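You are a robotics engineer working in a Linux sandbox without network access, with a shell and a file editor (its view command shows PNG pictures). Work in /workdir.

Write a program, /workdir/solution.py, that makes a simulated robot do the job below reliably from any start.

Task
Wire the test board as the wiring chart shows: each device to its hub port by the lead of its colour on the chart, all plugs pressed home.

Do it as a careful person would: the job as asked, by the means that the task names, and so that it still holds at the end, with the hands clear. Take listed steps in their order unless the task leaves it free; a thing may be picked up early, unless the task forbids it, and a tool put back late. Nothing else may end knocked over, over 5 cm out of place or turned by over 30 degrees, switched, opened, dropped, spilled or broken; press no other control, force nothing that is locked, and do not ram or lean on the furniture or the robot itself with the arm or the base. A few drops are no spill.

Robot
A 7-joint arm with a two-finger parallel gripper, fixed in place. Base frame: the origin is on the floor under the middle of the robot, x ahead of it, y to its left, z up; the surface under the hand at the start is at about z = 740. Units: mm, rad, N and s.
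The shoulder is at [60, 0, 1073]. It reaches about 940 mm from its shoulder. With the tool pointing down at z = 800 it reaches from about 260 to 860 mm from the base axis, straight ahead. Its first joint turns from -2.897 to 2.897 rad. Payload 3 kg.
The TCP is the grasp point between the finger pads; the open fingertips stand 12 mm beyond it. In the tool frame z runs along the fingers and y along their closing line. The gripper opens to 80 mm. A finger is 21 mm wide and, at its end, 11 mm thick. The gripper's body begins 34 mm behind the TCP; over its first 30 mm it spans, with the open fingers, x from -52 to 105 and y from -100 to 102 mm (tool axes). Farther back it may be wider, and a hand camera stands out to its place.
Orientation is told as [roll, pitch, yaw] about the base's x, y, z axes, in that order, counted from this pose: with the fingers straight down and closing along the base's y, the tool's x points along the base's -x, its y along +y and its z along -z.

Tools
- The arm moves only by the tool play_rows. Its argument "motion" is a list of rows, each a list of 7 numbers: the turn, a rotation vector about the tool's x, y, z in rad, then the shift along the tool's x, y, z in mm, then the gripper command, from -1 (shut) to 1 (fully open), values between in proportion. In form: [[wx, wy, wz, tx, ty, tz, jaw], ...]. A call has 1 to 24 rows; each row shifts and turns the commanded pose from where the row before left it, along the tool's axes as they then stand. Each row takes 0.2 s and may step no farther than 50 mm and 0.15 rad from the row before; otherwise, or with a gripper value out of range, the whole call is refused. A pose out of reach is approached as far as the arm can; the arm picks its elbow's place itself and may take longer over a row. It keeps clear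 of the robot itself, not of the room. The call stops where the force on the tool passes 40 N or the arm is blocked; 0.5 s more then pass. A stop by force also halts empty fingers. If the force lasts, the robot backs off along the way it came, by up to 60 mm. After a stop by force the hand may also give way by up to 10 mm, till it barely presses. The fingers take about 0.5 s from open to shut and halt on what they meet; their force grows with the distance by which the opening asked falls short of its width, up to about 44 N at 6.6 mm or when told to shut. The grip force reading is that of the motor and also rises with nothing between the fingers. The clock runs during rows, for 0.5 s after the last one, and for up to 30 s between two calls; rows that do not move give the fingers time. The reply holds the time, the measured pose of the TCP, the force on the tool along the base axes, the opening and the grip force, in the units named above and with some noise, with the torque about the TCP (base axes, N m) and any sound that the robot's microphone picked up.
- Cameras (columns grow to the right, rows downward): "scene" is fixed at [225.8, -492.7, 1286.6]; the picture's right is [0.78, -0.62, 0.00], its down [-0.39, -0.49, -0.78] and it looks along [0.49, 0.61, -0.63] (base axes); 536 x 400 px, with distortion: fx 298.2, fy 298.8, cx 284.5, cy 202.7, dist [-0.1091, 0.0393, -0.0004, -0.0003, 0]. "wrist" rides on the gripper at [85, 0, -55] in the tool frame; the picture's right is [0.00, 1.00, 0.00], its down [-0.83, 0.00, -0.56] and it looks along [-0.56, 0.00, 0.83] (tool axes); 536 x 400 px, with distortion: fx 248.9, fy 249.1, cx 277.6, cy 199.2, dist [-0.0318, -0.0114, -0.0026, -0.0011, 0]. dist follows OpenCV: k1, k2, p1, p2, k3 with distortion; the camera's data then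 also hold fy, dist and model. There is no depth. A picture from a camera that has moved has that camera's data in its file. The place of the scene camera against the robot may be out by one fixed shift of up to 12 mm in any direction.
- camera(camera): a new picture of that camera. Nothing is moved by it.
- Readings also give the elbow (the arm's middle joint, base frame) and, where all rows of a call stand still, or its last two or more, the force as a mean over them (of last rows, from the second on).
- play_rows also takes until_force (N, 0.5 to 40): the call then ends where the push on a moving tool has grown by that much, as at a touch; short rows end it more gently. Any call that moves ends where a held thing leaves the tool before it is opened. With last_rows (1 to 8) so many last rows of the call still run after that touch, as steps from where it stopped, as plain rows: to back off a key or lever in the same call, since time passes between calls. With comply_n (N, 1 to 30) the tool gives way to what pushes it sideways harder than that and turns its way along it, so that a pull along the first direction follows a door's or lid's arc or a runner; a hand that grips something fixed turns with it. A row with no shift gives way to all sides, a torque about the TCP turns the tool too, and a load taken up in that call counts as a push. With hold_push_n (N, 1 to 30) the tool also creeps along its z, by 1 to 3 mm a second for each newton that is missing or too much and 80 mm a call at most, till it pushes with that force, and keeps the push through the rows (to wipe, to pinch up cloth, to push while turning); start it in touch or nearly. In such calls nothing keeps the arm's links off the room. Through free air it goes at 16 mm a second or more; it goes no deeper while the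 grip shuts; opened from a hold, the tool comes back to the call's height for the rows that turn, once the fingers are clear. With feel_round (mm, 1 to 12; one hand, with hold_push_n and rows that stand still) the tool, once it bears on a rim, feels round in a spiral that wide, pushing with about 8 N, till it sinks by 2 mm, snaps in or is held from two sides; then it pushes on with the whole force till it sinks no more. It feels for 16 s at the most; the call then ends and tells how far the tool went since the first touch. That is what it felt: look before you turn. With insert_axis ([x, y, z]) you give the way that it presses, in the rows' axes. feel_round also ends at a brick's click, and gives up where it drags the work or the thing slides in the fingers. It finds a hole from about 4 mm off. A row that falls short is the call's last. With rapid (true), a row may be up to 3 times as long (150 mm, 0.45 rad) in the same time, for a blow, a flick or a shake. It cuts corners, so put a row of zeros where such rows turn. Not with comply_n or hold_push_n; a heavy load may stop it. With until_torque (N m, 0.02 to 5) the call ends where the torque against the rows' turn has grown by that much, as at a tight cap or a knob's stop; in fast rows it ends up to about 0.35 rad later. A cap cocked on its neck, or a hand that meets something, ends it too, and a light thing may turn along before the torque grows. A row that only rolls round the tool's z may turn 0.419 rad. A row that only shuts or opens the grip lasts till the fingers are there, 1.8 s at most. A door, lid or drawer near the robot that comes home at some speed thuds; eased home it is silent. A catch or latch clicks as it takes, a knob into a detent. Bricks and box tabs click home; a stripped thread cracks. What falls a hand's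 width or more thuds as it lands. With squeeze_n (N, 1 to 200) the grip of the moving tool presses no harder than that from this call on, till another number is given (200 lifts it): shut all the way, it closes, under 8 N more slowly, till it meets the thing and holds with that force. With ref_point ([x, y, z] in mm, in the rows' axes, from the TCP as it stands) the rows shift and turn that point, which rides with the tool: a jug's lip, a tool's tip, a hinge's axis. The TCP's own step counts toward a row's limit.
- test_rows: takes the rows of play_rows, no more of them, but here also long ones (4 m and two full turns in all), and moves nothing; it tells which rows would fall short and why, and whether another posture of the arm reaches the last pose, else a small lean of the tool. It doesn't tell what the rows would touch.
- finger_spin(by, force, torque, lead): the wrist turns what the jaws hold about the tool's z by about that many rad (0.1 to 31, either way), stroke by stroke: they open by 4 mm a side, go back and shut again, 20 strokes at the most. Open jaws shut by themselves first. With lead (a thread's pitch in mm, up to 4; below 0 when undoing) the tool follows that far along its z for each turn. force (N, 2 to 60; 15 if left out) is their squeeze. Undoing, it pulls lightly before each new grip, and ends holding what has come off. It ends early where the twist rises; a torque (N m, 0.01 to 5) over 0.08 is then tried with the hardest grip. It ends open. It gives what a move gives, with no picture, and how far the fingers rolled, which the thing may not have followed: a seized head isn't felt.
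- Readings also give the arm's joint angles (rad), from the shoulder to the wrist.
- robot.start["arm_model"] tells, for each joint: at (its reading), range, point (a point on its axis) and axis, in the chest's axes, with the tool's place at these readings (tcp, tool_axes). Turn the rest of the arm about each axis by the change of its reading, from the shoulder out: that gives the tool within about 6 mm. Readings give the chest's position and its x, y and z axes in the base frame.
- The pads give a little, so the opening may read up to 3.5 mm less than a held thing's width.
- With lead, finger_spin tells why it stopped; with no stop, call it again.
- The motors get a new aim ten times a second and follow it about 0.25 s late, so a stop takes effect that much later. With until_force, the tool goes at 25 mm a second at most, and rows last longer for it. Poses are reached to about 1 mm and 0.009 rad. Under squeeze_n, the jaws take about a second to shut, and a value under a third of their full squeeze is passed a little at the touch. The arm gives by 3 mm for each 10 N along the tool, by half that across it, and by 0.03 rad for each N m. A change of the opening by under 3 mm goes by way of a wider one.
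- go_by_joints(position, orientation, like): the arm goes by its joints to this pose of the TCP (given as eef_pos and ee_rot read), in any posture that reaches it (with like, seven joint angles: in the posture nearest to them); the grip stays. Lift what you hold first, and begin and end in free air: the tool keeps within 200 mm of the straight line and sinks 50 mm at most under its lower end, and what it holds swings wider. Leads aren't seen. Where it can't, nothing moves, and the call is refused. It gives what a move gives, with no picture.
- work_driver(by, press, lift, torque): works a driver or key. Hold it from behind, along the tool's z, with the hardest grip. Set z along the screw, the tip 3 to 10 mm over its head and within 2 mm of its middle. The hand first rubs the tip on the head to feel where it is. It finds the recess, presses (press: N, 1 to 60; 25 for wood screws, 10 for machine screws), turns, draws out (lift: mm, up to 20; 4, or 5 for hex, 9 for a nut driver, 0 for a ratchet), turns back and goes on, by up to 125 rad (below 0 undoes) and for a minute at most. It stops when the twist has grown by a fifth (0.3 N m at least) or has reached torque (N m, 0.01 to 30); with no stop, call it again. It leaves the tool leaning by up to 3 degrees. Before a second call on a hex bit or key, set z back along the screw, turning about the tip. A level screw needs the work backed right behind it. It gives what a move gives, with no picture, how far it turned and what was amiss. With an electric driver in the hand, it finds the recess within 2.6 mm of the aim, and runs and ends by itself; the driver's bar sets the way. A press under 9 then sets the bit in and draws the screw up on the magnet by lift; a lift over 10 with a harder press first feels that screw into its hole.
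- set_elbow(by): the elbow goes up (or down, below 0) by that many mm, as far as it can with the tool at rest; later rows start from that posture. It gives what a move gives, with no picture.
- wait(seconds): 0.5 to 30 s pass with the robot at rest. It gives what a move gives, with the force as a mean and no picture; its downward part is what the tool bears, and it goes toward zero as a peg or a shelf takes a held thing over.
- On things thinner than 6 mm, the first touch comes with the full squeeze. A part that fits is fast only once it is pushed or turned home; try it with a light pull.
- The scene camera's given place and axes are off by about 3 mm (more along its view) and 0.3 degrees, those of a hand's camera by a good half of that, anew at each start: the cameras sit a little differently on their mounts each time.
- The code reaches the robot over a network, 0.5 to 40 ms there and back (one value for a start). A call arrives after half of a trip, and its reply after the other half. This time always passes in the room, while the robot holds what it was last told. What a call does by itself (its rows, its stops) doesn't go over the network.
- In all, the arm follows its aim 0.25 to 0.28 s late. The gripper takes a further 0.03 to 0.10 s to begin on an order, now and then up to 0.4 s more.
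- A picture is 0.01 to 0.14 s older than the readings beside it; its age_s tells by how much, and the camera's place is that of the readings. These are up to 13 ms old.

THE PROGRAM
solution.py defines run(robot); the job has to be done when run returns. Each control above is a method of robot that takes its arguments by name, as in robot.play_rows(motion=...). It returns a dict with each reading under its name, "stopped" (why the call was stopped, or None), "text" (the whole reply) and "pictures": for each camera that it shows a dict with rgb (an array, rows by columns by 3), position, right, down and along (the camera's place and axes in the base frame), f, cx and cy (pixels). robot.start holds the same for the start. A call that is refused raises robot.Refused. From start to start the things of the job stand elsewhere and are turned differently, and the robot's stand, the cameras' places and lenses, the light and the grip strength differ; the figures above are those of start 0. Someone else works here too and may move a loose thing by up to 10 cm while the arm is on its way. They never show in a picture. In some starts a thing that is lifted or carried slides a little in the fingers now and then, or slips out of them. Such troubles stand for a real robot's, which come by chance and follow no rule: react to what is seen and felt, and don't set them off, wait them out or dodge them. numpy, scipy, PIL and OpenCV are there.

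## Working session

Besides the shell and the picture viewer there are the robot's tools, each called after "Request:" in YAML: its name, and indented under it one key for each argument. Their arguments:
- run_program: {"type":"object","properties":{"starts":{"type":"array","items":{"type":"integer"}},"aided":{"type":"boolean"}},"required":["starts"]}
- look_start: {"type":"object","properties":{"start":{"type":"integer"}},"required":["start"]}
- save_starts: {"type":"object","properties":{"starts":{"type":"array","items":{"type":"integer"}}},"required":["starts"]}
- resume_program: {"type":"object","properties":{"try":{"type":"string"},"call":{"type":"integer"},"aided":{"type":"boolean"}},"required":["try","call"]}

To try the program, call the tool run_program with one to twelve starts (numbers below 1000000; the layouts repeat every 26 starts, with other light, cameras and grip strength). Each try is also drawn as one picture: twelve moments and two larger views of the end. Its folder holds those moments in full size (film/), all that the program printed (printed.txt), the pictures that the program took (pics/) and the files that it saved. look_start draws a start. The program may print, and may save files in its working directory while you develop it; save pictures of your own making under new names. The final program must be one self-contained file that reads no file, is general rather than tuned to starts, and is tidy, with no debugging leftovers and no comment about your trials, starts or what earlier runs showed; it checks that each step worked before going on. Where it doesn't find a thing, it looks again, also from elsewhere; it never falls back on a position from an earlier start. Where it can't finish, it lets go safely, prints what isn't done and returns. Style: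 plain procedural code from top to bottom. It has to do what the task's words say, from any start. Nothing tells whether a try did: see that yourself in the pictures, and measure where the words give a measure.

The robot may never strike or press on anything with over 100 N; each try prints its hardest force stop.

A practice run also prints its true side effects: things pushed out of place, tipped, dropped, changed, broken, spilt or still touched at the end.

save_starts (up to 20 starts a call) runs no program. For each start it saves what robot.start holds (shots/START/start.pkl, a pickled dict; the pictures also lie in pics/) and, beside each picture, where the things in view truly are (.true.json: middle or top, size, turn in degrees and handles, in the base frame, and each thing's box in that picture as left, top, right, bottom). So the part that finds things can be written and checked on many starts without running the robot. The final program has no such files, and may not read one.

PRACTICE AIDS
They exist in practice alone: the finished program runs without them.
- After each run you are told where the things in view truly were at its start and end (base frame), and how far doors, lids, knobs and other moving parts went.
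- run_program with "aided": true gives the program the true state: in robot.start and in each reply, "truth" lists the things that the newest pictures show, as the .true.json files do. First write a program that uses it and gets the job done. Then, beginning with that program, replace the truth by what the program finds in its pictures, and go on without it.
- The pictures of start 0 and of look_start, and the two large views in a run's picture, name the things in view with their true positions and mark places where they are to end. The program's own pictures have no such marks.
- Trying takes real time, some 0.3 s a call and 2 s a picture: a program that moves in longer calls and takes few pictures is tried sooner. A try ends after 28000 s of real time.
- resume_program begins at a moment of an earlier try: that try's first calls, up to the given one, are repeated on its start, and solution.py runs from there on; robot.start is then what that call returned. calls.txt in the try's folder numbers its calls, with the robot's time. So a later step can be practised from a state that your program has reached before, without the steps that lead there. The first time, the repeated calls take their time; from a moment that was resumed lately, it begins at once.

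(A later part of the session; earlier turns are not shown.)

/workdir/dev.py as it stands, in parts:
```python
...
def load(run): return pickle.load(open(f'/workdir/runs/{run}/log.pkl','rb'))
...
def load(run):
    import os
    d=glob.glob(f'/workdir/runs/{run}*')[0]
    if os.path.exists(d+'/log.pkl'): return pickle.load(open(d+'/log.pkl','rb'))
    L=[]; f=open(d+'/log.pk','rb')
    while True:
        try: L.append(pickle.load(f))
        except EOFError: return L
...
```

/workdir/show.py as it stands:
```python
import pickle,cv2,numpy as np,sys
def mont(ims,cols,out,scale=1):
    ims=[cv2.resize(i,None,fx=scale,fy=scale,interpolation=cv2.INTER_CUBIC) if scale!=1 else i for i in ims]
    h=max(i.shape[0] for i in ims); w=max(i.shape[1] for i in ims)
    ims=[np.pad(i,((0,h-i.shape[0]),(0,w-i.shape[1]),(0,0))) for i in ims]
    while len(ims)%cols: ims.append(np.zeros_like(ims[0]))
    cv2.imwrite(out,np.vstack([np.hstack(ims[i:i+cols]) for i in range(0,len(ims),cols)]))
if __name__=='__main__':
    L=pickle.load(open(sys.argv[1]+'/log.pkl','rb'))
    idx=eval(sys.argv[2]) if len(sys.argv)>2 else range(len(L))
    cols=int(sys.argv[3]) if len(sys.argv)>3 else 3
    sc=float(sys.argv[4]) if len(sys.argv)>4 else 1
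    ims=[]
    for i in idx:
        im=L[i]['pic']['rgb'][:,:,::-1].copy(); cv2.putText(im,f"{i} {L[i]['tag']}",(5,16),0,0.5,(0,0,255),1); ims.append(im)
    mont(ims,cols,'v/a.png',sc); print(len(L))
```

```bash
cd /workdir && cat src/d_board.py src/e_plug.py src/f_hand.py
```

```text
# ---------------------------------------------------------------- board and chart

def match_hub(view, table):
    """Looks for the hub's row of four ports; gives the score, the board's origin and its yaw."""
    u, v = grid((-88, 89, 2), (16, -29, -2))
    template = np.zeros(u.shape, np.float32)
    for port in (-69, -23, 23, 69):
        r = np.hypot(u - port, v)
        template[r < 9.5] = 1.0
        template[r < 5.5] = 0.35
        template[(abs(u - port) < 5) & (abs(v + 22) < 8)] = 0.6
    template = cv2.GaussianBlur(template, (0, 0), 0.9)
    along = view["axes"][2]
    middle = view["position"] + along * (table + BOX_TOP - view["position"][2]) / along[2]
    x, y = grid((-500, 501, 2), (500, -501, -2))
    plan = sample(view["grey"], project(view, middle + np.stack([x, y, 0 * x], -1)))
    best = (-1.0, None, None)
    for yaw in azimuth(middle) + np.arange(-75, 76, 2.5):
        turned = cv2.warpAffine(plan, cv2.getRotationMatrix2D((250, 250), 90 - yaw, 1), (501, 501))
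        _, score, _, (i, j) = cv2.minMaxLoc(correlate(turned, template))
        if score > best[0]:
            best = (score, middle + np.array([2 * i - 412, 484 - 2 * j, -BOX_TOP]) @ board_axes(yaw), yaw)
    return best


def spot_socket(view, name, reach):
    """The pixel where concentric rings lie near the socket's expected place, or None."""
    u0, v0 = SOCKETS[name]
    u, v = grid((-reach - 11, reach + 11.1, 0.5), (-reach - 11, reach + 11.1, 0.5))
    pixels = project(view, from_board(u0 + u, v0 + v, BOX_TOP))
    if sample(view["open"], pixels).min() < 0.5:
        return None
    patch = sample(view["grey"], pixels)
    patch -= patch.mean()
    radius = np.hypot(*grid((-11, 11.1, 0.5), (-11, 11.1, 0.5)))
    weight = ((radius < 11) / np.maximum(radius, 3)).astype(np.float32)
    weight /= weight.sum()
    mean, square = (cv2.matchTemplate(a, weight, cv2.TM_CCORR) for a in (patch, patch * patch))
    between = -mean * mean
    for ring in range(11):
        band = weight * (radius.astype(int) == ring)
        between += cv2.matchTemplate(patch, band, cv2.TM_CCORR) ** 2 / band.sum()
    roundness = cv2.GaussianBlur(between / (square - mean * mean + 20), (0, 0), 0.7)
    _, score, _, (i, j) = cv2.minMaxLoc(roundness)
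    return pixels[j + 22, i + 22] if score > 0.6 else None


def corrected(view, error):
    """The view with the camera's mounting error (shift and turn in the tool's axes) taken out."""
    turn = Rotation.from_rotvec(view["tool"] @ error[3:]).as_matrix()
    return dict(view, position=view["position"] + view["tool"] @ error[:3], axes=view["axes"] @ turn.T)


def fit_board(views):
    """Fits the board's place and the camera's mounting error to the sockets; tells whether they agree."""
    error = np.zeros(6)
    for reach in (10, 4):
        seen = [(view, name, spot_socket(corrected(view, error), name, reach)) for view in views for name in SOCKETS]
        seen = [s for s in seen if s[2] is not None]
        if len(seen) < 12:
            return False

        def misses(x):
            off = [project(corrected(view, x[4:]), x[:3] + np.array([*SOCKETS[name], BOX_TOP]) @ board_axes(x[3]))
                   - pixel for view, name, pixel in seen]
            return np.r_[np.ravel(off) / 0.4, x[4:7] / 2.0, x[7:] / 0.003]

        fit = least_squares(misses, np.r_[state["origin"], state["yaw"], error], loss="soft_l1",
                            x_scale=[1, 1, 1, 0.2, 1, 1, 1, 0.003, 0.003, 0.003])
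        state["origin"], state["yaw"], error = fit.x[:3], fit.x[3], fit.x[4:]
    state["camera error"] = error
    state["dbg"] = (len(seen), fit.fun[:-6] * 0.4, seen)
    return np.median(abs(fit.fun[:-6])) < 2


def find_board(robot):
    """Sweeps the table for the board, then measures it from several sides; gives those views, or None."""
    table = TABLE_HEIGHT
    bearings = sorted(range(-135, 136, 45), key=lambda bearing: abs(bearing - azimuth(state["tcp"]) - 10))
    move(robot, [(np.r_[state["tcp"][:2], table + 360], state["tool"])])
    for reach, bearing in itertools.product((520, 400), bearings):
        arc = np.linspace(azimuth(state["tcp"]), bearing, 5)[1:]
        move(robot, [(reach * heading(a) + (table + 360) * UP, tool_axes(a, 5)) for a in arc])
        score, origin, yaw = match_hub(look(robot), table)
        if score > 0.5:
            state["origin"], state["yaw"] = origin, yaw
            views = [look_from(robot, 0, -170, 300, 5)]
            score, state["origin"], state["yaw"] = match_hub(views[0], table)
            if score > 0.5 and np.linalg.norm(state["origin"] - origin) < 15:
                views += [look_from(robot, *place) for place in BOARD_VIEWS]
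                if fit_board(views):
                    return [corrected(view, state["camera error"]) for view in views]
    return None


def chart_pixels(view, chart, across, up):
    """Pixels of points on the chart, which leans back by 30 degrees from its foot at (u, v, yaw)."""
    axes = board_axes(state["yaw"] + chart[2])
    foot = from_board(chart[0], chart[1], 0)
    return project(view, foot + across[..., None] * axes[0] + up[..., None] * (0.5 * axes[1] + 0.866 * UP))


def find_chart(view):
    """The chart's foot (u, v, yaw) and the score of its match."""
    across, up = grid((-196, 197, 4), (236, 11, -4))
    template = np.zeros(across.shape, np.float32)
    for row in CHART_ROWS:
        template[(abs(up - row + 10) < 5) & (abs(across + 17) < 108)] = 0.4
        template[(abs(up - row) < 20) & (abs(across - 141) < 50)] = 0.3
        template[(abs(up - row) < 20) & (abs(across + 151) < 25)] = 1.0
    ink = cv2.GaussianBlur(255 - view["rgb"].min(2).astype(np.float32), (0, 0), 1.2)
    ink[view["open"] == 0] = np.median(ink)
    across, up = grid((-396, 397, 4), (236, 11, -4))
    best = (-1.0, None)
    for v, yaw in itertools.product(range(40, 300, 6), range(-36, 37, 3)):
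        strip = sample(ink, chart_pixels(view, (0, v, yaw), across, up), float(np.median(ink[::8, ::8])))
        _, score, _, (i, _) = cv2.minMaxLoc(correlate(strip, template))
        if score > best[0]:
            shift = (4 * i - 200) * heading(yaw)
            best = (score, (shift[0], v + shift[1], yaw))
    return best


def read_chart(robot, views):
    """The lead's colour for each socket: a row's line gives the lead, its tag's colour the device."""
    def tint(view, pixels):
        rgb = sample(view["rgb"], pixels).reshape(-1, 3) * state["balance"] + 8
        rgb = np.median(rgb[rgb[:, 1] >= np.median(rgb[:, 1])], 0)
        return np.log([rgb[0] / rgb[1], rgb[2] / rgb[1], rgb[1]])

    def pair_up(seen, known):
        costs = sorted((np.linalg.norm(seen - known[list(order)], axis=1).sum(), order)
                       for order in itertools.permutations(range(4)))
        return costs[0][1], costs[1][0] - costs[0][0]

    boxes = np.array([tint(views[0], project(views[0], from_board(*grid((u - 22, u + 23, 2), (-16, 8, 2)), BOX_TOP)))
                      for u, _ in map(SOCKETS.get, DEVICES)])
    for place in ((0, -170, 250, -36), (-70, -150, 200, -40), (70, -150, 300, -30)):
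        view = look_from(robot, *place)
        score, chart = find_chart(view)
        lines = np.array([tint(view, chart_pixels(view, chart, *grid((-110, 80, 3), (row - 12, row - 7, 1))))
                          for row in CHART_ROWS])
        tags = np.array([tint(view, chart_pixels(view, chart, *grid((98, 185, 3), (row - 15, row + 16, 3))))
                         for row in CHART_ROWS])
        leads, lead_margin = pair_up(lines[:, :2], np.array([(0.7, -0.1), (0.12, -0.4), (-0.35, 0.35), (0, 0)]))
        devices, device_margin = pair_up(tags - tags.mean(0) * UP, boxes - boxes.mean(0) * UP)
        state["dbg"] = (score, chart, lines, tags, boxes, lead_margin, device_margin)
        if score > 0.5 and lead_margin > 0.2 and device_margin > 0.05:
            state["chart"] = chart
            return {socket: COLOURS[leads[i]] for i in range(4) for socket in (f"port {i + 1}", DEVICES[devices[i]])}
    return None


# ---------------------------------------------------------------- seeing plugs

def ramp(x, zero, one):
    return np.clip((x - zero) / (one - zero), 0, 1)


def shades(view):
    """Maps from 0 to 1 of how much each pixel looks like a lead's colour, the table or metal."""
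    if "shades" not in view:
        rgb = cv2.GaussianBlur(view["rgb"].astype(np.float32), (0, 0), 0.8) * state["balance"] + 8
        r, b = np.log(rgb[..., 0] / rgb[..., 1]), np.log(rgb[..., 2] / rgb[..., 1])
        green = state["table tint"]
        like_table = ((r * green[0] + b * green[1]) / (green @ green), abs(r * green[1] - b * green[0]) / np.hypot(*green))
        table = ramp(like_table[0], 0.3, 0.6) * ramp(like_table[1], 0.16, 0.1)
        light = rgb[..., 1] / np.median(rgb[..., 1][table >= np.quantile(table, 0.97)])
        red = ramp(r + 0.4 * np.minimum(b, 0), 0.18, 0.36)
        grey = ramp(np.hypot(r, b), 0.2, 0.1) * (1 - table)
        view["shades"] = {"red": red, "yellow": ramp(b, -0.13, -0.23) * ramp(r, -0.06, 0.02) * (1 - red),
                          "blue": ramp(b - r, 0.2, 0.36) * ramp(b, 0.04, 0.14), "white": grey * ramp(light, 0.95, 1.3),
                          "table": table, "metal": grey * ramp(light, 0.35, 0.6)}
        view["tones"] = cv2.GaussianBlur(np.sqrt(view["rgb"].astype(np.float32) + 8), (0, 0), 0.6)
    return view["shades"]


def plug_pixels(view, middles, axes, marks):
    """Pixels of marks (along the plug, sideways, toward the camera) on each of many plug poses."""
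    side = unit(np.cross(axes, view["position"] - middles))
    return project(view, middles[:, None] + marks @ np.stack([axes, side, np.cross(side, axes)], 1))


def marks_at(along, sideways, radius=0.0):
    return np.array([(s, t, np.sqrt(max(radius ** 2 - t ** 2, 0))) for s in along for t in sideways])


PATCHES = (marks_at((-12, -8, -4, 0, 3), (-4.2, 0, 4.2), 6.9),  # coloured body
           marks_at((-18, -22, -26, -31), (0,)),              # neck and cable
           marks_at((8.5, 13), (-4.2, 0, 4.2), 7.4),          # metal ring
           marks_at((-10, -4, 2, 10), (-10.5, 10.5)),         # beside the body
           marks_at((-22, -27), (-7, 7)),                     # beside the neck
           np.vstack([marks_at((22,), (-6.5, 6.5)), marks_at((31, 35), (0,))]))   # beyond the ring


def colour_score(view, colour, middles, axes):
    """How well the colours around each plug pose are those of a plug (0 where it is out of sight)."""
    maps = shades(view)
    pixels = plug_pixels(view, middles, axes, np.vstack(PATCHES))
    cuts = np.cumsum([len(p) for p in PATCHES])[:-1]
    body, neck, ring, flank, shoulder, beyond = (p.mean(1) for p in np.split(sample(maps[colour], pixels), cuts, 1))
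    metal = sample(maps["metal"], pixels[:, cuts[1]:cuts[2]]).mean(1)
    if colour != "white":
        metal = (metal + 1 - ring) / 2
    parts = (body, body, 0.2 + 0.8 * neck, metal, 1 - 0.8 * flank, 1 - 0.7 * shoulder, 1 - 0.7 * beyond)
    return np.prod(np.maximum(parts, 0.01), 0) ** (1 / 3) * (sample(view["open"], pixels[:, :cuts[2]]).mean(1) > 0.9)


def plug_outline():
    """Points on a plug's edges in runs of four, with the direction across each edge."""
    points, normals = [], []
    for (s0, r0), (s1, r1) in (((18, 2.8), (23, 2.8)), ((6.5, 7.4), (15, 7.4)), ((-3.5, 6.9), (4, 6.9)),
                               ((-13, 6.9), (-5.5, 6.9)), ((-17.5, 4.1), (-14.7, 6.2)), ((-25, 3.1), (-19, 3.4))):
        for sign, share in itertools.product((-1, 1), np.linspace(0, 1, 4)):
            points.append((s0 + share * (s1 - s0), sign * (r0 + share * (r1 - r0)), 0))
            normals.append(unit(np.array([r0 - r1, sign * (s1 - s0), 0])))
    for a in np.radians(np.linspace(-40, 40, 4)):
        points.append((23.2 + 2.8 * np.cos(a), 2.8 * np.sin(a), 0))
        normals.append((np.cos(a), np.sin(a), 0))
    near, far = np.linspace(-62, 62, 20), np.r_[np.linspace(112, 148, 4), np.linspace(212, 248, 4)]
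    for s, arc in ((5.5, near), (16, near[[0, 1, 2, 4, 5, 8, 11, 14, 15, 17, 18, 19]]), (16, far)):
        for a in np.radians(arc):
            points.append((s, PLUG_RADIUS * np.sin(a), PLUG_RADIUS * np.cos(a)))
            normals.append((1, 0, 0))
    return np.array(points), np.array(normals)


OUTLINE = plug_outline()


def edge_score(view, middles, axes, width=0.8):
    """How much contrast lies across the edges of each plug pose, from 0 to 1."""
    shades(view)
    points, normals = OUTLINE
    step = width * np.linalg.norm(view["position"] - middles.mean(0)) / view["f"] * normals
    inner, outer = (sample(view["tones"], plug_pixels(view, middles, axes, points + k * step)) for k in (-1, 1))
    contrast = np.linalg.norm((outer - inner).reshape(len(middles), -1, 4, 3).mean(2), axis=2)
    return (contrast / (contrast + 2.5 * width)).mean(1)


def plug_score(views, colour, middles, axes, edges=True):
    """The mean score in the two views that show each pose best."""
    scores = np.array([colour_score(view, colour, middles, axes) for view in views])
    if edges:
        scores = scores * (0.5 + np.array([edge_score(view, middles, axes) for view in views]))
    return np.sort(scores, 0)[-2:].mean(0)


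def refine_plug(views, plug, flat, spread=3.0):
    """Fits a plug's pose to the views, either lying flat on the table or free in space."""
    def poses(x):
        height = np.full(len(x), PLUG_RADIUS) if flat else np.maximum(x[:, 3], PLUG_RADIUS)
        return from_board(x[:, 0], x[:, 1], height), heading(x[:, 2], 0 if flat else x[:, 4])

    u, v, h = to_board(plug["middle"])
    start = [u, v, azimuth(plug["axis"]), h, 90 - angle(plug["axis"], UP)][:3 if flat else 5]
    best, score = climb(lambda x: plug_score(views, plug["colour"], *poses(x)), start,
                        (spread * np.array([1, 1, 3, 1.3, 4]))[:len(start)], rounds=6 if flat else 9, batch=96)
    middle, axis = poses(best[None])
    return dict(plug, middle=middle[0], axis=axis[0], flat=flat, score=score)


def plug_guesses(views, colour):
    """Rough poses along the sight lines to patches of the colour that are as thick as a plug."""
    heights = np.array([7.4, 14, 22, 30, 38, 45, 55, 66, 80])
    axes = heading(*grid((0, 360, 18), (-60, 31, 30))).reshape(-1, 3)
    ahead = 1 if colour == "white" else 5
    guesses = []
    for view in views:
        mask = ((shades(view)[colour] > 0.5) & (view["open"] > 0)).astype(np.uint8)
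        depth = cv2.GaussianBlur(cv2.distanceTransform(mask, cv2.DIST_L2, 5), (0, 0), 1.0)
        for row, column in np.argwhere((depth > 1.8) & (depth == cv2.dilate(depth, np.ones((9, 9))))):
            line = sight_line(view, (column, row))
            reach = (state["origin"][2] + heights - view["position"][2]) / min(line[2], -0.2)
            places = view["position"] + reach[:, None] * line
            u, v, _ = to_board(places[2])
            radius = depth[row, column] * reach[2] * (line @ view["axes"][2]) / view["f"]
            if abs(u) < 480 and -420 < v < 110 and 3.2 < radius < 10:
                alone = colour_score(view, colour, places[2] + ahead * axes, axes)
                if alone.max() > 0.55:
                    likely = np.tile(axes[np.argsort(-alone)[:16]], (len(places), 1))
                    middles = np.repeat(places, 16, 0) + ahead * likely
                    scores = plug_score(views, colour, middles, likely, edges=False)
                    best = np.argmax(scores)
                    guesses.append({"colour": colour, "middle": middles[best], "axis": likely[best], "score": scores[best]})
    return sorted(guesses, key=lambda plug: -plug["score"])


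def find_plugs(views, colour):
    """Plugs of that colour, the surest first."""
    tried, found = [], []
    for guess in plug_guesses(views, colour):
        if guess["score"] < 0.5 or len(tried) == 5:
            break
        if all(np.linalg.norm(guess["middle"] - other) > 14 for other in tried):
            tried.append(guess["middle"])
            fits = []
            for sign in (1, -1) if colour == "white" else (1,):
                free = refine_plug(views, dict(guess, axis=sign * guess["axis"]), flat=False)
                flat = refine_plug(views, free, flat=True, spread=1.5)
                fits.append(flat if flat["score"] > free["score"] - 0.03 else free)
            found.append(max(fits, key=lambda plug: plug["score"]))
    found.sort(key=lambda plug: -plug["score"])
    return [plug for i, plug in enumerate(found)
            if all(np.linalg.norm(plug["middle"] - better["middle"]) > 13 for better in found[:i])]


def learn_colours(views):
    """Takes the white balance from the board's grey plate and the table's tint from the ground before it."""
    def median_colour(u, v, h):
        seen = []
        for view in views:
            pixels = project(view, from_board(u, v, h))
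            seen.append(sample(view["rgb"], pixels)[sample(view["open"], pixels) > 0.9].astype(np.float32) + 4)
        seen = np.vstack(seen)
        return np.median(seen / seen[:, 1:2], 0)

    state["balance"] = 1 / median_colour(*grid((-250, 250, 4), (-47, -41, 2)), 6)
    table = median_colour(*grid((-220, 220, 5), (-220, -70, 5)), 0) * state["balance"]
    state["table tint"] = np.log(table[[0, 2]]).astype(np.float32)


def held_plug(view, middle, axis):
    """The pose, in the tool's axes, of the plug between the fingers; the search starts from the given one."""
    def poses(x):
        middles = np.stack([x[:, 0], x[:, 3], x[:, 1]], 1)
        axes = heading(x[:, 4], x[:, 2])
        return middles, axes

    def score(x, width):
        middles, axes = poses(x)
        astray = np.cross(middles - middle, axes)[:, 1] ** 2 / 12 ** 2 + (x[:, 3] / 8) ** 2 + (x[:, 4] / 30) ** 2
        return edge_score(view, view["tcp"] + middles @ view["tool"].T, axes @ view["tool"].T, width) - 0.1 * astray

    pitch = 90 - angle(axis, UP)
    across = np.array([-axis[2], 0, axis[0]])
    starts = np.array([[*(middle + s * axis + t * across)[[0, 2]], pitch + turn, 0, 0] for s in np.arange(-12, 12.1, 1)
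                       for t in (-3, 0, 3, 6) for turn in np.arange(-40, 41, 8)])
    rough = starts[np.argsort(-score(starts, 1.6))]
    fits = []
    for start in rough[:40]:
        if len(fits) < 3 and all(abs(start[:3] - other[:3]) @ (1, 1, 0.2) > 3.5 for other, _, _ in fits):
            best, _ = climb(lambda x: score(x, 1.3), start, (1.2, 1.2, 5, 0.5, 1), rounds=5)
            fits.append((start, *climb(lambda x: score(x, 0.8), best, (0.6, 0.6, 2.5, 0.3, 0.6), rounds=8)))
    _, best, quality = max(fits, key=lambda fit: fit[2])
    middles, axes = poses(best[None])
    return middles[0], axes[0], quality


def seated_plug(views, socket, colour):
    """How far a plug of that colour stands proud of its seat, by the end of its body; None if none is seen."""
    rises = np.arange(-4, 12.1, 0.1)
    middles, axes = from_board(*SOCKETS[socket], SEATED + rises), np.tile(-UP, (len(rises), 1))
    body_end = marks_at((5.8 if colour == "white" else 4.1,), (-3, -1.5, 0, 1.5, 3), 7.1)
    weights = {"red": (1, -0.5, -0.5), "yellow": (0.6, 0.4, -1), "blue": (-1, 0, 1), "white": (0.33, 0.33, 0.33)}[colour]
    found = []
    for view in views:
        pixels = plug_pixels(view, middles, axes, body_end)
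        if np.linalg.norm(view["position"] - middles[0]) > 260 or sample(view["open"], pixels).min() < 0.5:
            continue
        rgb = sample(view["rgb"].astype(np.float32), pixels).mean(1) * state["balance"] + 8
        profile = cv2.GaussianBlur((rgb if colour == "white" else np.log(rgb)) @ np.array(weights)[:, None], (0, 0), 5)[:, 0]
        steps = (profile[20:] - profile[:-20]) / max(np.quantile(profile, 0.9), 0.2)
        pose = middles[[10 + np.argmax(steps)]], axes[:1]
        body = plug_pixels(view, *pose, PATCHES[0])
        grey = sample(view["grey"], body)
        likeness = 1.2 - 10 * grey.std() / grey.mean() if colour == "white" else sample(shades(view)[colour], body).mean()
        state["dbg"] += [(rises[10 + np.argmax(steps)], steps.max(), likeness, edge_score(view, *pose)[0])]
        if steps.max() > 0.15 and likeness > 0.6 and edge_score(view, *pose)[0] > 0.24:
            found.append(rises[10 + np.argmax(steps)])
    return min((rise for rise in found if rise > -1.5), default=None)
```

```bash
cd /workdir && cat hook.py kin.py dev.py res.py ed.py sh.py lg.sh brief.sh; ls; ls runs 2>/dev/null | tail -30; nproc
```

```text
# ======== development hooks
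import pickle, time
LOG=[]; _look=look; _move=move
def say(*a):
    open('log.txt','a').write(' '.join(np.array2string(x,precision=1,suppress_small=True,separator=',').replace(' ','') if isinstance(x,np.ndarray) else f'{x:.2f}' if isinstance(x,(float,np.floating)) else str([round(float(y),2) for y in x]) if isinstance(x,tuple) else str(x) for x in a)+'\n')
class Spy:
    def __init__(s,r): s.r=r; s.start=r.start; s.Refused=r.Refused; s.n=0; s.truth=None; s.clock=0
    def __getattr__(s,k):
        f=getattr(s.r,k)
        def g(**kw):
            r=f(**kw); s.n+=1
            if k=='camera': s.truth=r.get('truth'); s.pic=r['pictures'][kw['camera']]
            s.clock=r.get('clock',s.clock); s.q=r.get('joint angles',s.__dict__.get('q'))
            ex=[l for l in r['text'].split('\n') if l.startswith(('heard','stopped','the tool went')) or 'short' in l]
            if (ex or r['stopped']) and k!='test_rows': say('   #',s.n,k,ex or r['stopped'],r.get('ft_force'),r.get('joint angles') if r['stopped'] and 'sank' not in r['text'] else '')
            if k=='test_rows': open('tests.txt','a').write(f'#{s.n} {r["text"]}\n')
            return r
        return g
def look(robot):
    import sys
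    v=_look(robot); f=sys._getframe(1); tag=f.f_code.co_name
    if tag=='look_from': tag=f.f_back.f_code.co_name; tag=f.f_back.f_back.f_code.co_name if tag.startswith('<') else tag
    v['i']=len(LOG)
    LOG.append(dict(tag=f'{tag} #{robot.n}',cam='wrist',pic=robot.pic,p=state['tcp'],R=state['tool'],truth=robot.truth,opening=state['opening'],state={k:(x.copy() if hasattr(x,'copy') else x) for k,x in state.items() if k!='dbg'}))
    with open('log.pk','ab') as fh: pickle.dump(LOG[-1],fh)
    return v
def truth_of(plug):
    c=[p for p in ROBOT.truth or [] if p['name']==plug['colour']+' plug']
    if not c: return ''
    p=min(c,key=lambda p:np.linalg.norm(plug['middle']-p['centre'])); return 'err'+str((plug['middle']-p['centre']).round(1).tolist())+f" tilt{p['tilt']}"
def truth_held():
    c=[p for p in ROBOT.truth or [] if 'plug' in p['name'] and np.linalg.norm(state['tcp']-p['centre'])<25]
    if not c: return ''
    return 'true'+str((state['tool'].T@(c[0]['centre']-state['tcp'])).round(1).tolist())+f" tilt{c[0]['tilt']} lean{tool_angles(state['tcp'],state['tool'])[1]:.0f}"
_run=run
def run(robot):
    global ROBOT
    ROBOT=Spy(robot); _run(ROBOT)
def rounds(robot,wiring,n):
    for _ in range(n):
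        views = [look_from(robot, *place) for place in in_turn(SURVEY_VIEWS)]
        board = map_board(state["seated"]); plugs = loose_plugs(views, board, wiring); maps = map_table(views, board, plugs)
        plug, grip = choose(robot, maps, plugs, wiring)
        if plug is not None: work_on(robot, views, maps, plugs, plug, grip, wiring)
import numpy as np
from scipy.spatial.transform import Rotation as Rot
ARM={}
def set_arm(start):
    m=start['arm_model']
    ARM.update(at=np.array(m['at']),lim=np.array(m['range']),pt=np.array(m['point'])+start['chest position'],ax=np.array(m['axis']),
               tcp=np.array(m['tcp'])+start['chest position'],R=np.array(m['tool_axes']).T)
    ARM['ax']/=np.linalg.norm(ARM['ax'],axis=1)[:,None]
def fk(q):
    R=np.eye(3);t=np.zeros(3);pts=[];axs=[]
    Rs=Rot.from_rotvec(ARM['ax']*(np.asarray(q)-ARM['at'])[:,None]).as_matrix()
    for p,a,Ri in zip(ARM['pt'],ARM['ax'],Rs):
        pts.append(R@p+t);axs.append(R@a)
        t=t+R@(p-Ri@p);R=R@Ri
    return R@ARM['tcp']+t,R@ARM['R'],np.array(pts),np.array(axs)
def ik(p,R,q0,margin=0.05,pull=None,iters=80):
    q=np.array(q0,float);lo=ARM['lim'][:,0]+margin;hi=ARM['lim'][:,1]-margin
    for i in range(iters):
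        pc,Rc,pts,axs=fk(q)
        e=np.r_[(p-pc)/300,Rot.from_matrix(R@Rc.T).as_rotvec()]
        if np.abs(e).max()<5e-4: return q
        J=np.vstack([np.cross(axs,pc-pts).T/300,axs.T])
        for _ in range(3):
            dq=J.T@np.linalg.solve(J@J.T+2e-3*np.eye(6),e)
            st=((q<=lo)&(dq<0))|((q>=hi)&(dq>0))
            if not st.any(): break
            J[:,st]=0
        q=np.clip(q+dq*min(1,0.4/max(np.abs(dq).max(),1e-9)),lo,hi)
    return None
import pickle,glob,re,time,numpy as np,cv2
from show import mont
for f in sorted(glob.glob('/workdir/src/*.py')): exec(compile(open(f).read(),f,'exec'))
def load(run): return pickle.load(open(f'/workdir/runs/{run}/log.pkl','rb'))
def rawview(l):
    p=l['pic']; v=dict(p); v['axes']=np.array([p['right'],p['down'],p['along']]); v['position']=np.array(p['position'],float); v['tool']=l['R']; v['tcp']=l['p']
    v['grey']=p['rgb'].astype(np.float32).mean(2)
    m=np.ones(v['grey'].shape,np.float32); m[262:,:195]=0; m[262:,350:]=0; m[380:]=0; v['open']=m
    return v
def true_plugs(truths):
    out={}
    for tr in truths:
        for p in tr or []:
            if p['name'].endswith(' plug'):
                out[p['name'],tuple(np.round(np.array(p['centre'])/4))]=p
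    return list(out.values())
def compare(found,T,col):
    res=[]
    for f in found:
        c=[p for p in T if p['name']==col+' plug']
        p=min(c,key=lambda p:np.linalg.norm(f['middle']-p['centre']),default=None)
        e=np.linalg.norm(f['middle']-p['centre']) if p else 99
        if e<12:
            da=(azimuth(f['axis'])-p['yaw']+90+90)%180-90
            res.append(f"{f['score']:.2f}{'F' if f['flat'] else 'T'}(e{e:.1f} a{da:.0f} t{angle(f['axis'],-UP):.0f}/{p['tilt']} d{azimuth(f['axis'])-state['yaw']+90:.0f})")
        else: res.append(f"FALSE {f['score']:.2f} {np.round(to_board(f['middle'])).astype(int).tolist()}")
    return ' '.join(res)
def load(run):
    import os
    d=glob.glob(f'/workdir/runs/{run}*')[0]
    if os.path.exists(d+'/log.pkl'): return pickle.load(open(d+'/log.pkl','rb'))
    L=[]; f=open(d+'/log.pk','rb')
    while True:
        try: L.append(pickle.load(f))
        except EOFError: return L
def view_of(l,restore=True):
    if restore: state.update(l['state'])
    v=rawview(l); column,row=grid((536,),(400,))
    v['open']=((row<v['cy']+62)|((abs(column-v['cx'])<1.15*l['opening']-4)&(row<v['cy']+175))).astype(np.float32)
    return corrected(v,state['camera error'])
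# python3 res.py RUN CALL [doubt] -> solution.py that goes on from that call
import sys,os
from dev import *
L=load(sys.argv[1]); call=int(sys.argv[2])
past=[l for l in L if int(l['tag'].split('#')[1])<=call]; s=dict(past[-1]['state']); state.update(s)
if 'seated' not in s:
    s['seated']={k for k in SOCKETS for l in past for p in l['truth'] if 'plug' in p['name'] and np.linalg.norm(to_board(np.array(p['centre']))-(*SOCKETS[k],52))<4}
s['doubt']=False; code=sys.argv[3] if len(sys.argv)>3 else 'print(wire_up(robot,wiring))'
os.system('sh mk.sh')
open('solution.py','a').write(f'''
def _run(robot):
    state.update(pickle.loads({pickle.dumps(s)!r})); note(robot.start); robot.n={call}
    state['jaw']=state['opening']/40-1
    wiring={{'port 1':'white','VALVE':'white','port 2':'red','STOP':'red','port 3':'yellow','GATE':'yellow','port 4':'blue','LAMP':'blue'}}
    {code}
''')
print(s['seated'])
def sub(f,*pairs):
    f='/workdir/'+f; s=open(f).read()
    for a,b in pairs:
        assert a in s,(f,a)
        s=s.replace(a,b)
    open(f,'w').write(s)
def cut(f,a,b,new):
    f='/workdir/'+f; s=open(f).read(); i=s.index(a); j=s.index(b,i+1) if b else len(s)
    open(f,'w').write(s[:i]+new+s[j:])
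import sys,re
from dev import *
L=load(sys.argv[1]); sel=sys.argv[2]
idx=eval(sel) if sel[0] in '[r' and re.match(r'\[|range',sel) else [i for i,l in enumerate(L) if re.search(sel,l['tag'])][slice(*eval(sys.argv[4])) if len(sys.argv)>4 else slice(None)]
cols=int(sys.argv[3]) if len(sys.argv)>3 else 3
ims=[]
for i in idx:
    im=L[i]['pic']['rgb'][:,:,::-1].copy(); cv2.putText(im,f"{i} {L[i]['tag']}",(5,18),0,0.6,(0,0,255),2); ims.append(im)
mont(ims,cols,'v/a.png',min(1,3/cols)); print(len(L),len(ims))
sed 's/np.True_/T/g;s/np.False_/F/g;s/np.float64//g' runs/$1*/log.txt | sed "s/'stopped in row \([0-9]*\): it sank.*/sank \1/; s/the tool went since the first touch/went/; s/the force on the tool changed by as much as was asked; the commanded pose now lies on the row's line, as far along as the tool got/TOUCH/; s/; the commanded pose is now the measured one//"
for d in runs/$1*; do echo "== $d"; sh lg.sh ${d#runs/} | grep -vE "^  (plug|close|gripped|held|pressed True|SEATED|inspect|lay)|^SURVEY|heard: snap', sank" | sed 's/ 32 6.70//; s/,7.4\]/]/; s/\.\([],]\)/\1/g; s/\(\.[0-9]\)\([],]\)/\2/g' | cut -c1-140; done
base.py
brief.sh
cam.py
dbg.py
dev.py
e1.py
e2.py
e3.py
e4.py
e5.py
e6.py
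e7.py
e8.py
ed.py
hook.py
kin.py
lg.sh
mk.sh
montage.py
p_board.py
pics
probe.py
res.py
runs
sh.py
shots
show.py
showtag.py
solution.py
src
src_014
start0
t_acc.py
t_board.py
t_board2.py
t_board3.py
t_col.py
t_cross.py
t_hand.py
t_lay.py
t_plan.py
t_plug.py
t_seat.py
t_seat2.py
t_seat3.py
t_seat4.py
t_touch.py
v
008_start8
008_start9
009_start0
009_start10
009_start13
009_start16
009_start17
009_start2
009_start4
009_start6
009_start7
010_start3
011_start3
012_start13
012_start6
012_start7
013_start3
014_start0
014_start7
015_start7
016_start7
017_start0
018_start0
019_start0
019_start17
019_start2
019_start4
019_start6
019_start7
020_start7
2
```

```bash
cd /workdir && ls runs/019_start7 && head -c 1500 runs/019_start7/calls.txt && sh lg.sh 019_start7 | grep -n 'off\|TAKE\|SEATED\|SURVEY' | head -30 | cut -c1-200
```

```text
calls.txt
film
film.png
log.pk
log.txt
pics
printed.txt
solution.py
tests.txt
1 0.8 s play_rows
2 3.1 s play_rows
3 4.1 s wait
4 4.1 s camera
5 7.4 s play_rows
6 8.4 s wait
7 8.4 s camera
8 13.5 s play_rows
9 14.5 s wait
10 14.5 s camera
11 19.9 s play_rows
12 20.9 s wait
13 20.9 s camera
14 23.2 s play_rows
15 24.2 s wait
16 24.2 s camera
17 29.1 s play_rows
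18 30.1 s wait
19 30.1 s camera
20 35.8 s play_rows
21 36.8 s wait
22 36.8 s camera
23 44.5 s play_rows
24 45.5 s wait
25 45.5 s camera
26 46.8 s play_rows
27 47.8 s wait
28 47.8 s camera
29 49.2 s play_rows
30 50.2 s wait
31 50.2 s camera
32 61.5 s test_rows
33 63.0 s play_rows
34 67.7 s play_rows
35 68.7 s wait
36 68.7 s camera
37 71.3 s play_rows
38 72.0 s play_rows
39 73.3 s play_rows
40 74.4 s play_rows
41 75.3 s play_rows
42 80.1 s play_rows
43 81.1 s wait
44 81.1 s camera
45 82.7 s play_rows
46 83.7 s wait
47 83.7 s camera
48 85.8 s play_rows
49 86.8 s wait
50 86.8 s camera
51 96.4 s test_rows
52 98.5 s play_rows
53 102.9 s play_rows
54 104.0 s wait
55 104.0 s camera
56 106.8 s play_rows
57 108.1 s play_rows
58 109.0 s play_rows
59 113.6 s play_rows
60 114.6 s wait
61 114.6 s camera
62 116.1 s play_rows
63 117.1 s wait
64 117.1 s camera
65 118.4 s play_rows
66 119.4 s wait
67 119.5 s camera
68 129.6 s test_rows
69 130.7 s play_rows
70 135.2 s play_rows
71 136.2 s wait
72 136.2 s camera
73 138.9 s play_rows
74 139.7 s play_rows
75 140.4 s play_rows
76 141.1 s play_rows
77 142.3 s play_rows
78 143.7 s play_rows
79 144.6 s play_rows
80 149.3 s play_rows
81 150.3 s wait
82 150.3 s camera
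83 1511:SURVEY 31 8 50
10:TAKE 32 yellow [154.9,-63.6,7.4] -> aside 63 21 3.50 [89.,-0.,-7.]
14:SURVEY 50 12 86
23:TAKE 51 yellow [-251.2,-56.6,7.4] -> aside 90 21 0.70 [83.,17.,-19.9]
27:SURVEY 67 16 119
36:TAKE 68 yellow [155.5,-63.8,7.4] -> aside 91 21 3.50 [-91.,0.,7.]
40:SURVEY 88 20 155
49:TAKE 89 yellow [155.9,-63.6,7.4] -> aside 127 21 2.00 [84.3,17.5,-13.6]
53:SURVEY 107 24 188
62:TAKE 108 yellow [-250.9,-57.2,7.4] -> aside 111 21 0.70 [91.4,-11.7,-13.3]
66:SURVEY 126 28 223
75:TAKE 127 yellow [155.6,-63.6,7.4] -> aside 158 21 2.00 [-86.6,17.5,13.6]
79:SURVEY 147 32 259
88:TAKE 148 yellow [-251.,-57.,7.4] -> aside 182 21 0.70 [84.7,17.5,-13.6]
93:SURVEY 177 36 310
102:TAKE 178 yellow [154.,-62.2,7.4] -> aside 186 21 2.00 [-69.6,31.1,15.2]
106:SURVEY 198 40 346
115:TAKE 199 yellow [154.,-62.4,7.4] -> aside 212 21 0.70 [106.7,-11.3,-19.4]
118:SURVEY 219 44 385
127:TAKE 220 yellow [154.3,-62.1,7.4] -> aside 240 21 0.70 [-81.4,-11.3,19.4]
131:SURVEY 245 48 430
140:TAKE 246 yellow [188.,-221.4,7.4] -> port 3 1 32 6.70 [80.6,48.,0.]
147:  SEATED port 3 [0.4, 0.73, 1.0, 0.41]
148:SURVEY 287 55 490
156:TAKE 288 yellow [-185.1,-219.8,7.4] -> GATE 4 32 6.70 [-28.4,48.,0.]
163:  SEATED GATE [-0.4, 0.82, 1.0, 0.42]
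164:SURVEY 324 62 540
171:TAKE 325 red [321.9,-123.6,7.4] -> port 2 3 32 6.70 [80.2,44.,0.]
178:  SEATED port 2 [0.0, 0.74, 1.0, 0.45]
180:   off 355 [53.7,-96.2,-77.8] 0.67 [1.375, 0.538, -0.108, 1.665, 2.847, -0.572, -2.4]
```

```bash
cd /workdir && python3 -c "
import pickle,numpy as np
s=pickle.load(open('shots/0/start.pkl','rb'))
print(s.keys()); print(s['arm_model']); print(s['text'])
"; cat t_plan.py; cat t_seat.py; ls shots
```

```text
dict_keys(['stopped', 'text', 'clock', 'eef_pos', 'ee_rot', 'ft_force', 'torque', 'opening', 'gripper_force', 'joint angles', 'elbow', 'chest position', 'chest axes', 'pictures', 'arm_model'])
{'at': [0.80215, -0.01326, 0.00175, 2.26561, 0.0, 0.88925, 0.8039], 'range': [[-2.86234, 2.86234], [-1.72788, 1.72788], [-2.86234, 2.86234], [0.10472, 3.03687], [-2.86234, 2.86234], [-0.57596, 3.12414], [-3.64774, 2.07694]], 'point': [[60.0, 0.0, 0.0], [60.0, 0.0, 0.0], [57.1, -3.0, 316.0], [114.3, 56.4, 317.1], [357.3, 308.5, 139.2], [357.3, 308.5, 139.2], [418.4, 371.9, 32.3]], 'axis': [[0.0, 0.0, 1.0], [-0.7189, 0.6952, 0.0], [-0.0093, -0.0096, 0.9999], [-0.72, 0.6939, 0.0], [0.5389, 0.5592, -0.63], [-0.7201, 0.6939, -0.0001], [0.0001, 0.0001, -1.0]], 'slides': [False, False, False, False, False, False, False], 'tcp': [418.4, 371.9, -67.7], 'tool_axes': [[-1.0, -0.0001, -0.0001], [-0.0001, 1.0, 0.0001], [0.0001, 0.0001, -1.0]]}
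clock: 0.0
eef_pos: [418.5, 372.1, 1005.3]
ee_rot: [0.0, 0.0, 0.0]
ft_force: [0.2, -1.0, -0.3]
torque: [-0.01, -0.03, 0.02]
opening: 80.0
gripper_force: 0.0
joint angles: [0.803, -0.014, 0.002, 2.265, 0.0, 0.888, 0.805]
elbow: [112.6, 55.6, 1389.2]
chest position: [-0.0, 0.1, 1072.9]
chest axes: [[1.0, 0.0, 0.0], [0.0, 1.0, 0.0], [0.0, 0.0, 1.0]]
from dev import *
say=print
ims=[]
for run in ('012_start6','012_start7','012_start13'):
    L=load(run); V=[view_of(l) for l in L[-3:]]
    wiring={'port 1': 'white', 'VALVE': 'white', 'port 2': 'red', 'STOP': 'red', 'port 3': 'yellow', 'GATE': 'yellow', 'port 4': 'blue', 'LAMP': 'blue'}
    t=time.time(); board=map_board(set()); plugs=loose_plugs(V,board,wiring,set()); t1=time.time(); maps=map_table(V,board,plugs); t2=time.time()
    print(run,{(a[0],b[0]):round(lies_over(maps['cables'][a],maps['cables'][b]),2) for a in COLOURS for b in COLOURS if a!=b and lies_over(maps['cables'][a],maps['cables'][b])>.1})
    im=np.dstack([np.clip(maps['solid']*3,0,200)]*3)+ (maps['edge']>0)[...,None]*np.array([0,50,0])
    for c,bgr in zip(COLOURS,[(0,0,255),(0,255,255),(255,80,0),(255,255,255)]): im[maps['cables'][c]>.5]=bgr
    im=im.astype(np.uint8); P=lambda p:tuple(((to_board(p)[:2]+(560,440))/2).astype(int).tolist())
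    for p in plugs:
        g=plan_grips(maps,plugs,p); o=[q for q in plugs if q['colour']==p['colour'] and q is not p]
        sp=plan_spots(maps,plugs,p,o[0]['middle'],LEAD_SPAN)
        print(p['colour'],to_board(p['middle']).round(),round(p['score'],2),[(int(x['cost']),x['direct'],x['opening'],x['depth']) for x in g[:2]],[(to_board(m).round().tolist(),int(b-state['yaw']+90)) for m,b in sp[:1]])
        if sp and not (g and g[0]['direct']): cv2.arrowedLine(im,P(sp[0][0]-26*heading(sp[0][1])),P(sp[0][0]+26*heading(sp[0][1])),(255,0,255),2); cv2.line(im,P(p['middle']),P(sp[0][0]),(255,0,255))
    print('times',t1-t,t2-t1,time.time()-t2); ims.append(im[::-1])
mont(ims,3,'v/a.png')
import sys
from dev import *
L=load(sys.argv[1]); state.update(L[-1]['state'])
last={}
for i,l in enumerate(L):
    out=[]
    for p in l['truth'] or []:
        if p['name'].endswith(' plug'):
            u,v,h=to_board(np.array(p['centre']))
            for s,(su,sv) in SOCKETS.items():
                if np.hypot(u-su,v-sv)<6 and h<62:
                    k=(p['centre'][2],p['tilt'])
                    if last.get(s)!=k: out.append(f"{s}:{k}")
                    last[s]=k
    if out: print(i,l['tag'],*out)
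0
1
10
11
12
13
14
15
16
17
18
2
3
4
5
6
7
8
9
```

```bash
cd /workdir && ls shots/7 shots/7/pics; python3 - <<'E'
import json,glob
t=json.load(open(glob.glob('shots/7/pics/*scene*.true.json')[0]))
for x in (t if isinstance(t,list) else t['things']): print(x)
E
cat t_lay.py
```

```text
shots/7:
pics
start.pkl

shots/7/pics:
000_scene.json
000_scene.png
000_scene.true.json
000_wrist.json
000_wrist.png
000_wrist.true.json
{'name': 'red lead', 'centre': [399.0, 438.0, 747.0], 'corners': [[283.0, 481.0, 749.0], [240.0, 462.0, 748.0], [523.0, 325.0, 747.0], [523.0, 325.0, 747.0]], 'top_z': 753.0, 'box': [288, 214, 332, 308]}
{'name': 'red plug', 'centre': [218.0, 453.0, 747.0], 'size': [15.0, 15.0, 52.0], 'yaw': 112.0, 'tilt': 89, 'foot_top_z': [737.0, 758.0], 'box': [299, 307, 308, 325]}
{'name': 'red plug', 'centre': [537.0, 305.0, 747.0], 'size': [15.0, 15.0, 52.0], 'yaw': -144.0, 'tilt': 90, 'foot_top_z': [737.0, 757.0], 'box': [332, 206, 343, 216]}
{'name': 'yellow lead', 'centre': [320.0, 614.0, 743.0], 'corners': [[194.0, 743.0, 747.0], [445.0, 484.0, 747.0], [445.0, 484.0, 747.0], [194.0, 743.0, 747.0]], 'top_z': 747.0, 'box': [199, 240, 287, 332]}
{'name': 'yellow plug', 'centre': [178.0, 760.0, 747.0], 'size': [15.0, 15.0, 52.0], 'yaw': 44.0, 'tilt': 90, 'foot_top_z': [737.0, 757.0], 'box': [187, 329, 203, 346]}
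{'name': 'yellow plug', 'centre': [461.0, 467.0, 747.0], 'size': [15.0, 15.0, 52.0], 'yaw': 44.0, 'tilt': 90, 'foot_top_z': [737.0, 757.0], 'box': [286, 229, 298, 242]}
{'name': 'white lead', 'centre': [310.0, 434.0, 743.0], 'corners': [[164.0, 540.0, 747.0], [164.0, 540.0, 747.0], [456.0, 328.0, 747.0], [456.0, 328.0, 747.0]], 'top_z': 747.0, 'box': [273, 234, 335, 339]}
{'name': 'white plug', 'centre': [145.0, 554.0, 747.0], 'size': [15.0, 15.0, 52.0], 'yaw': 54.0, 'tilt': 90, 'foot_top_z': [737.0, 757.0], 'box': [263, 338, 275, 356]}
{'name': 'white plug', 'centre': [475.0, 314.0, 747.0], 'size': [15.0, 15.0, 52.0], 'yaw': 54.0, 'tilt': 90, 'foot_top_z': [737.0, 757.0], 'box': [334, 222, 342, 234]}
{'name': 'blue lead', 'centre': [261.0, 543.0, 743.0], 'corners': [[127.0, 664.0, 747.0], [127.0, 664.0, 747.0], [394.0, 422.0, 747.0], [394.0, 422.0, 747.0]], 'top_z': 747.0, 'box': [226, 255, 308, 357]}
{'name': 'blue plug', 'centre': [110.0, 680.0, 747.0], 'size': [15.0, 15.0, 52.0], 'yaw': 48.0, 'tilt': 90, 'foot_top_z': [737.0, 757.0], 'box': [215, 355, 230, 374]}
{'name': 'blue plug', 'centre': [411.0, 406.0, 747.0], 'size': [15.0, 15.0, 52.0], 'yaw': 48.0, 'tilt': 90, 'foot_top_z': [737.0, 757.0], 'box': [307, 243, 318, 256]}
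from dev import *
import os,json
ims=[]
for s in range(19):
    T=[]
    for f in glob.glob(f'shots/{s}/pics/*.true.json'): T+=json.load(open(f))['things']
    if s==0: print(set(t['name'] for t in T))
    P={(t['name'],tuple(t['centre'])):t for t in T if t['name'].endswith((' plug',' lead'))}
    leads={n.split()[0]:np.array(c) for (n,c) in P if n.endswith('lead')}
    plugs=[(n.split()[0],np.array(c),t) for (n,c),t in P.items() if n.endswith('plug')]
    print(s,len(plugs),end='; ')
for d in ('008_start1','009_start2','013_start3','009_start4','008_start5','012_start6','008_start8','008_start9','009_start10','012_start13','009_start16','009_start17'):
    L=load(d)
    l=L[8] if 'state' in L[0] else [l for l in L if l['tag']=='s1'][0]
    im=l['pic']['rgb'][:300,:,::-1][::-1,::-1].copy(); cv2.putText(im,d,(5,18),0,0.6,(0,0,255),2); ims.append(im)
mont(ims,3,'v/a.png',1)
```

```bash
cd /workdir && python3 - <<'E'
from dev import *
import json
for s in range(19):
    T=[]
    for f in glob.glob(f'shots/{s}/pics/*.true.json'): T+=json.load(open(f))['things']
    if s==0: print([(t['name'],t['centre'],t.get('yaw'),t.get('size')) for t in T if not t['name'].endswith(('plug','lead'))])
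    P={(t['name'],tuple(t['centre'])):t for t in T if t['name'].endswith(' plug')}
    print(s,sorted(set(t['name'] for t in T if not t['name'].endswith(('plug','lead')))),len(P))
E
```

```text
[('wiring chart', [684.0, 689.0, 873.0], -55.0, [420.0, 193.0, 265.0]), ('wiring chart', [684.0, 689.0, 873.0], -55.0, [420.0, 193.0, 265.0])]
0 ['wiring chart'] 8
1 [] 8
2 [] 8
3 [] 8
4 ['wiring chart'] 8
5 [] 8
6 [] 8
7 [] 8
8 ['buffer sleeve', 'suction cup'] 8
9 ['buffer sleeve', 'suction cup'] 8
10 [] 8
11 [] 8
12 [] 8
13 [] 8
14 [] 5
15 [] 8
16 [] 8
17 [] 8
18 [] 8
```

```bash
cd /workdir && for d in runs/019*; do echo $d; sh lg.sh ${d#runs/} | sed -n '2,9p' | cut -c1-120; done
```

```text
runs/019_start0
  plug red [-56.7,-8.2,44.4] 139 100 1.07 buried 1 48.50 STOP [(40, F)]
  plug red [296.,-185.6,7.4] -10 flat 0.96 buried 1 132.24 port 2 [(3, T)]
  plug yellow [-222.1,-73.3,7.4] 182 flat 1.00 buried 0 50.72 GATE [(59, F)]
  plug yellow [185.3,-63.,7.4] 1 flat 0.99 buried 0 44.36 port 3 [(73, F)]
  plug blue [-159.2,-127.6,7.4] 179 flat 0.97 buried 0 27.64 port 4 [(40, F)]
  plug blue [247.,-125.8,7.4] -7 flat 0.87 buried 0 37.27 LAMP [(41, F)]
  plug white [-198.8,-203.8,7.4] 176 flat 0.99 buried 0 7.66 port 1 [(40, F)]
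  plug white [205.7,-227.5,7.4] -3 82 0.98 buried 0 11.23 VALVE [(2, T)]
runs/019_start17
  plug red [-127.4,-112.3,7.4] 174 flat 1.03 buried 0 52.38 STOP [(40, F)]
  plug red [276.3,-153.3,7.4] -5 flat 0.95 buried 0 50.52 port 2 [(2, T)]
  plug yellow [150.7,-62.9,7.4] 11 flat 1.03 buried 1 44.52 port 3 [(68, F)]
  plug yellow [-252.2,-61.4,7.4] 177 flat 0.99 buried 1 45.18 GATE [(67, F)]
  plug blue [243.5,-71.9,7.4] -1 flat 0.91 buried 1 6.98 LAMP [(68, F)]
  plug blue [-4.2,-274.5,7.4] -88 66 0.86 buried 1 61.89 port 4 [(2, T)]
  plug white [-280.5,-126.8,7.4] 165 flat 0.97 buried 1 1.20 port 1 [(40, F)]
  plug white [111.9,-229.3,7.4] -13 flat 0.96 buried 1 45.64 VALVE [(2, T)]
runs/019_start2
  plug red [-115.7,-158.8,7.4] 180 flat 1.01 buried 1 59.92 STOP [(40, F)]
  plug red [284.3,-128.4,7.4] -3 flat 0.93 buried 1 24.04 port 2 [(42, F)]
  plug yellow [-278.5,-149.9,7.4] 190 flat 0.97 buried 1 40.69 GATE [(40, F)]
  plug yellow [121.,-73.8,7.4] 11 flat 0.96 buried 1 12.79 port 3 [(58, F)]
  plug blue [-189.5,-114.6,7.4] 177 flat 0.98 buried 0 19.84 port 4 [(64, F)]
  plug blue [214.4,-147.,7.4] -1 flat 0.91 buried 0 47.28 LAMP [(45, T)]
  plug white [74.2,-240.7,7.4] 0 flat 0.94 buried 0 30.20 VALVE [(2, T)]
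  plug white [-332.9,-234.4,7.4] 179 flat 0.89 buried 0 0.01 port 1 [(40, F)]
runs/019_start4
   off 17 [-46.5,-9.9,28.2] 1.09 [1.56, 0.48, -0.333, 1.785, 2.848, -0.569, -2.164]
   # 18 play_rows ['out of reach, approached as far as the arm can: row 1 (row 1: joint 5, 6 at its end (1 is at the sho
   off 18 [-45.7,-9.9,26.6] 1.08 [1.543, 0.482, -0.323, 1.78, 2.862, -0.569, -2.173]
   # 24 play_rows ['out of reach, approached as far as the arm can: row 4 (row 4: joint 5, 6 at its end (1 is at the sho
   off 24 [39.1,-109.2,-7.1] 0.70 [1.11, 0.265, 0.016, 1.881, 2.836, -0.569, -2.581]
   # 25 play_rows ['out of reach, approached as far as the arm can: row 1 (row 1: joint 5, 6 at its end (1 is at the sho
   off 25 [38.5,-108.1,-8.2] 0.69 [1.1, 0.272, 0.024, 1.871, 2.85, -0.576, -2.594]
   # 28 play_rows ['out of reach, approached as far as the arm can: row 1 (row 1: joint 5, 6 at its end (1 is at the sho
runs/019_start6
  plug red [-115.9,-130.4,7.4] 204 flat 1.00 buried 0 71.83 STOP [(51, F)]
  plug red [281.8,-82.3,7.4] -2 flat 0.88 buried 0 39.76 port 2 [(44, F)]
  plug yellow [153.9,-67.3,7.4] -11 flat 0.96 buried 0 41.26 port 3 [(75, F)]
  plug yellow [-252.,-68.1,7.4] 178 flat 0.94 buried 0 43.39 GATE [(58, F)]
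  plug blue [-196.9,-150.7,7.4] 179 flat 0.93 buried 0 18.49 port 4 [(40, F)]
  plug blue [209.4,-150.8,7.4] 0 flat 0.89 buried 0 38.14 LAMP [(2, T)]
  plug white [-110.1,-210.2,7.4] 179 flat 0.96 buried 0 14.13 port 1 [(40, F)]
  plug white [296.3,-210.,7.4] 0 flat 0.95 buried 0 4.29 VALVE [(3, T)]
runs/019_start7
  plug red [-6.3,-245.2,7.4] -114 flat 1.11 buried 0 67.10 STOP [(3, T)]
  plug red [322.,-123.7,7.4] -9 flat 0.92 buried 0 8.56 port 2 [(3, T)]
  plug yellow [154.9,-63.6,7.4] -1 flat 0.97 buried 0 46.47 port 3 [(63, F)]
  plug yellow [-251.3,-57.1,7.4] 179 flat 0.91 buried 0 45.25 GATE [(76, F)]
  plug blue [-242.9,-161.8,7.4] 182 flat 0.92 buried 1 31.17 port 4 [(40, F)]
  plug blue [163.2,-142.3,7.4] 3 flat 0.92 buried 1 44.19 LAMP [(2, T)]
  plug white [-128.7,-226.1,7.4] 188 flat 0.95 buried 1 19.35 port 1 [(40, F)]
  plug white [272.7,-162.5,7.4] 8 flat 0.94 buried 1 6.73 VALVE [(3, T)]
```

```bash
cd /workdir && python3 sh.py 019_start7 "[8,9,10,11,15,7]" 3
```

```text
79 6
```

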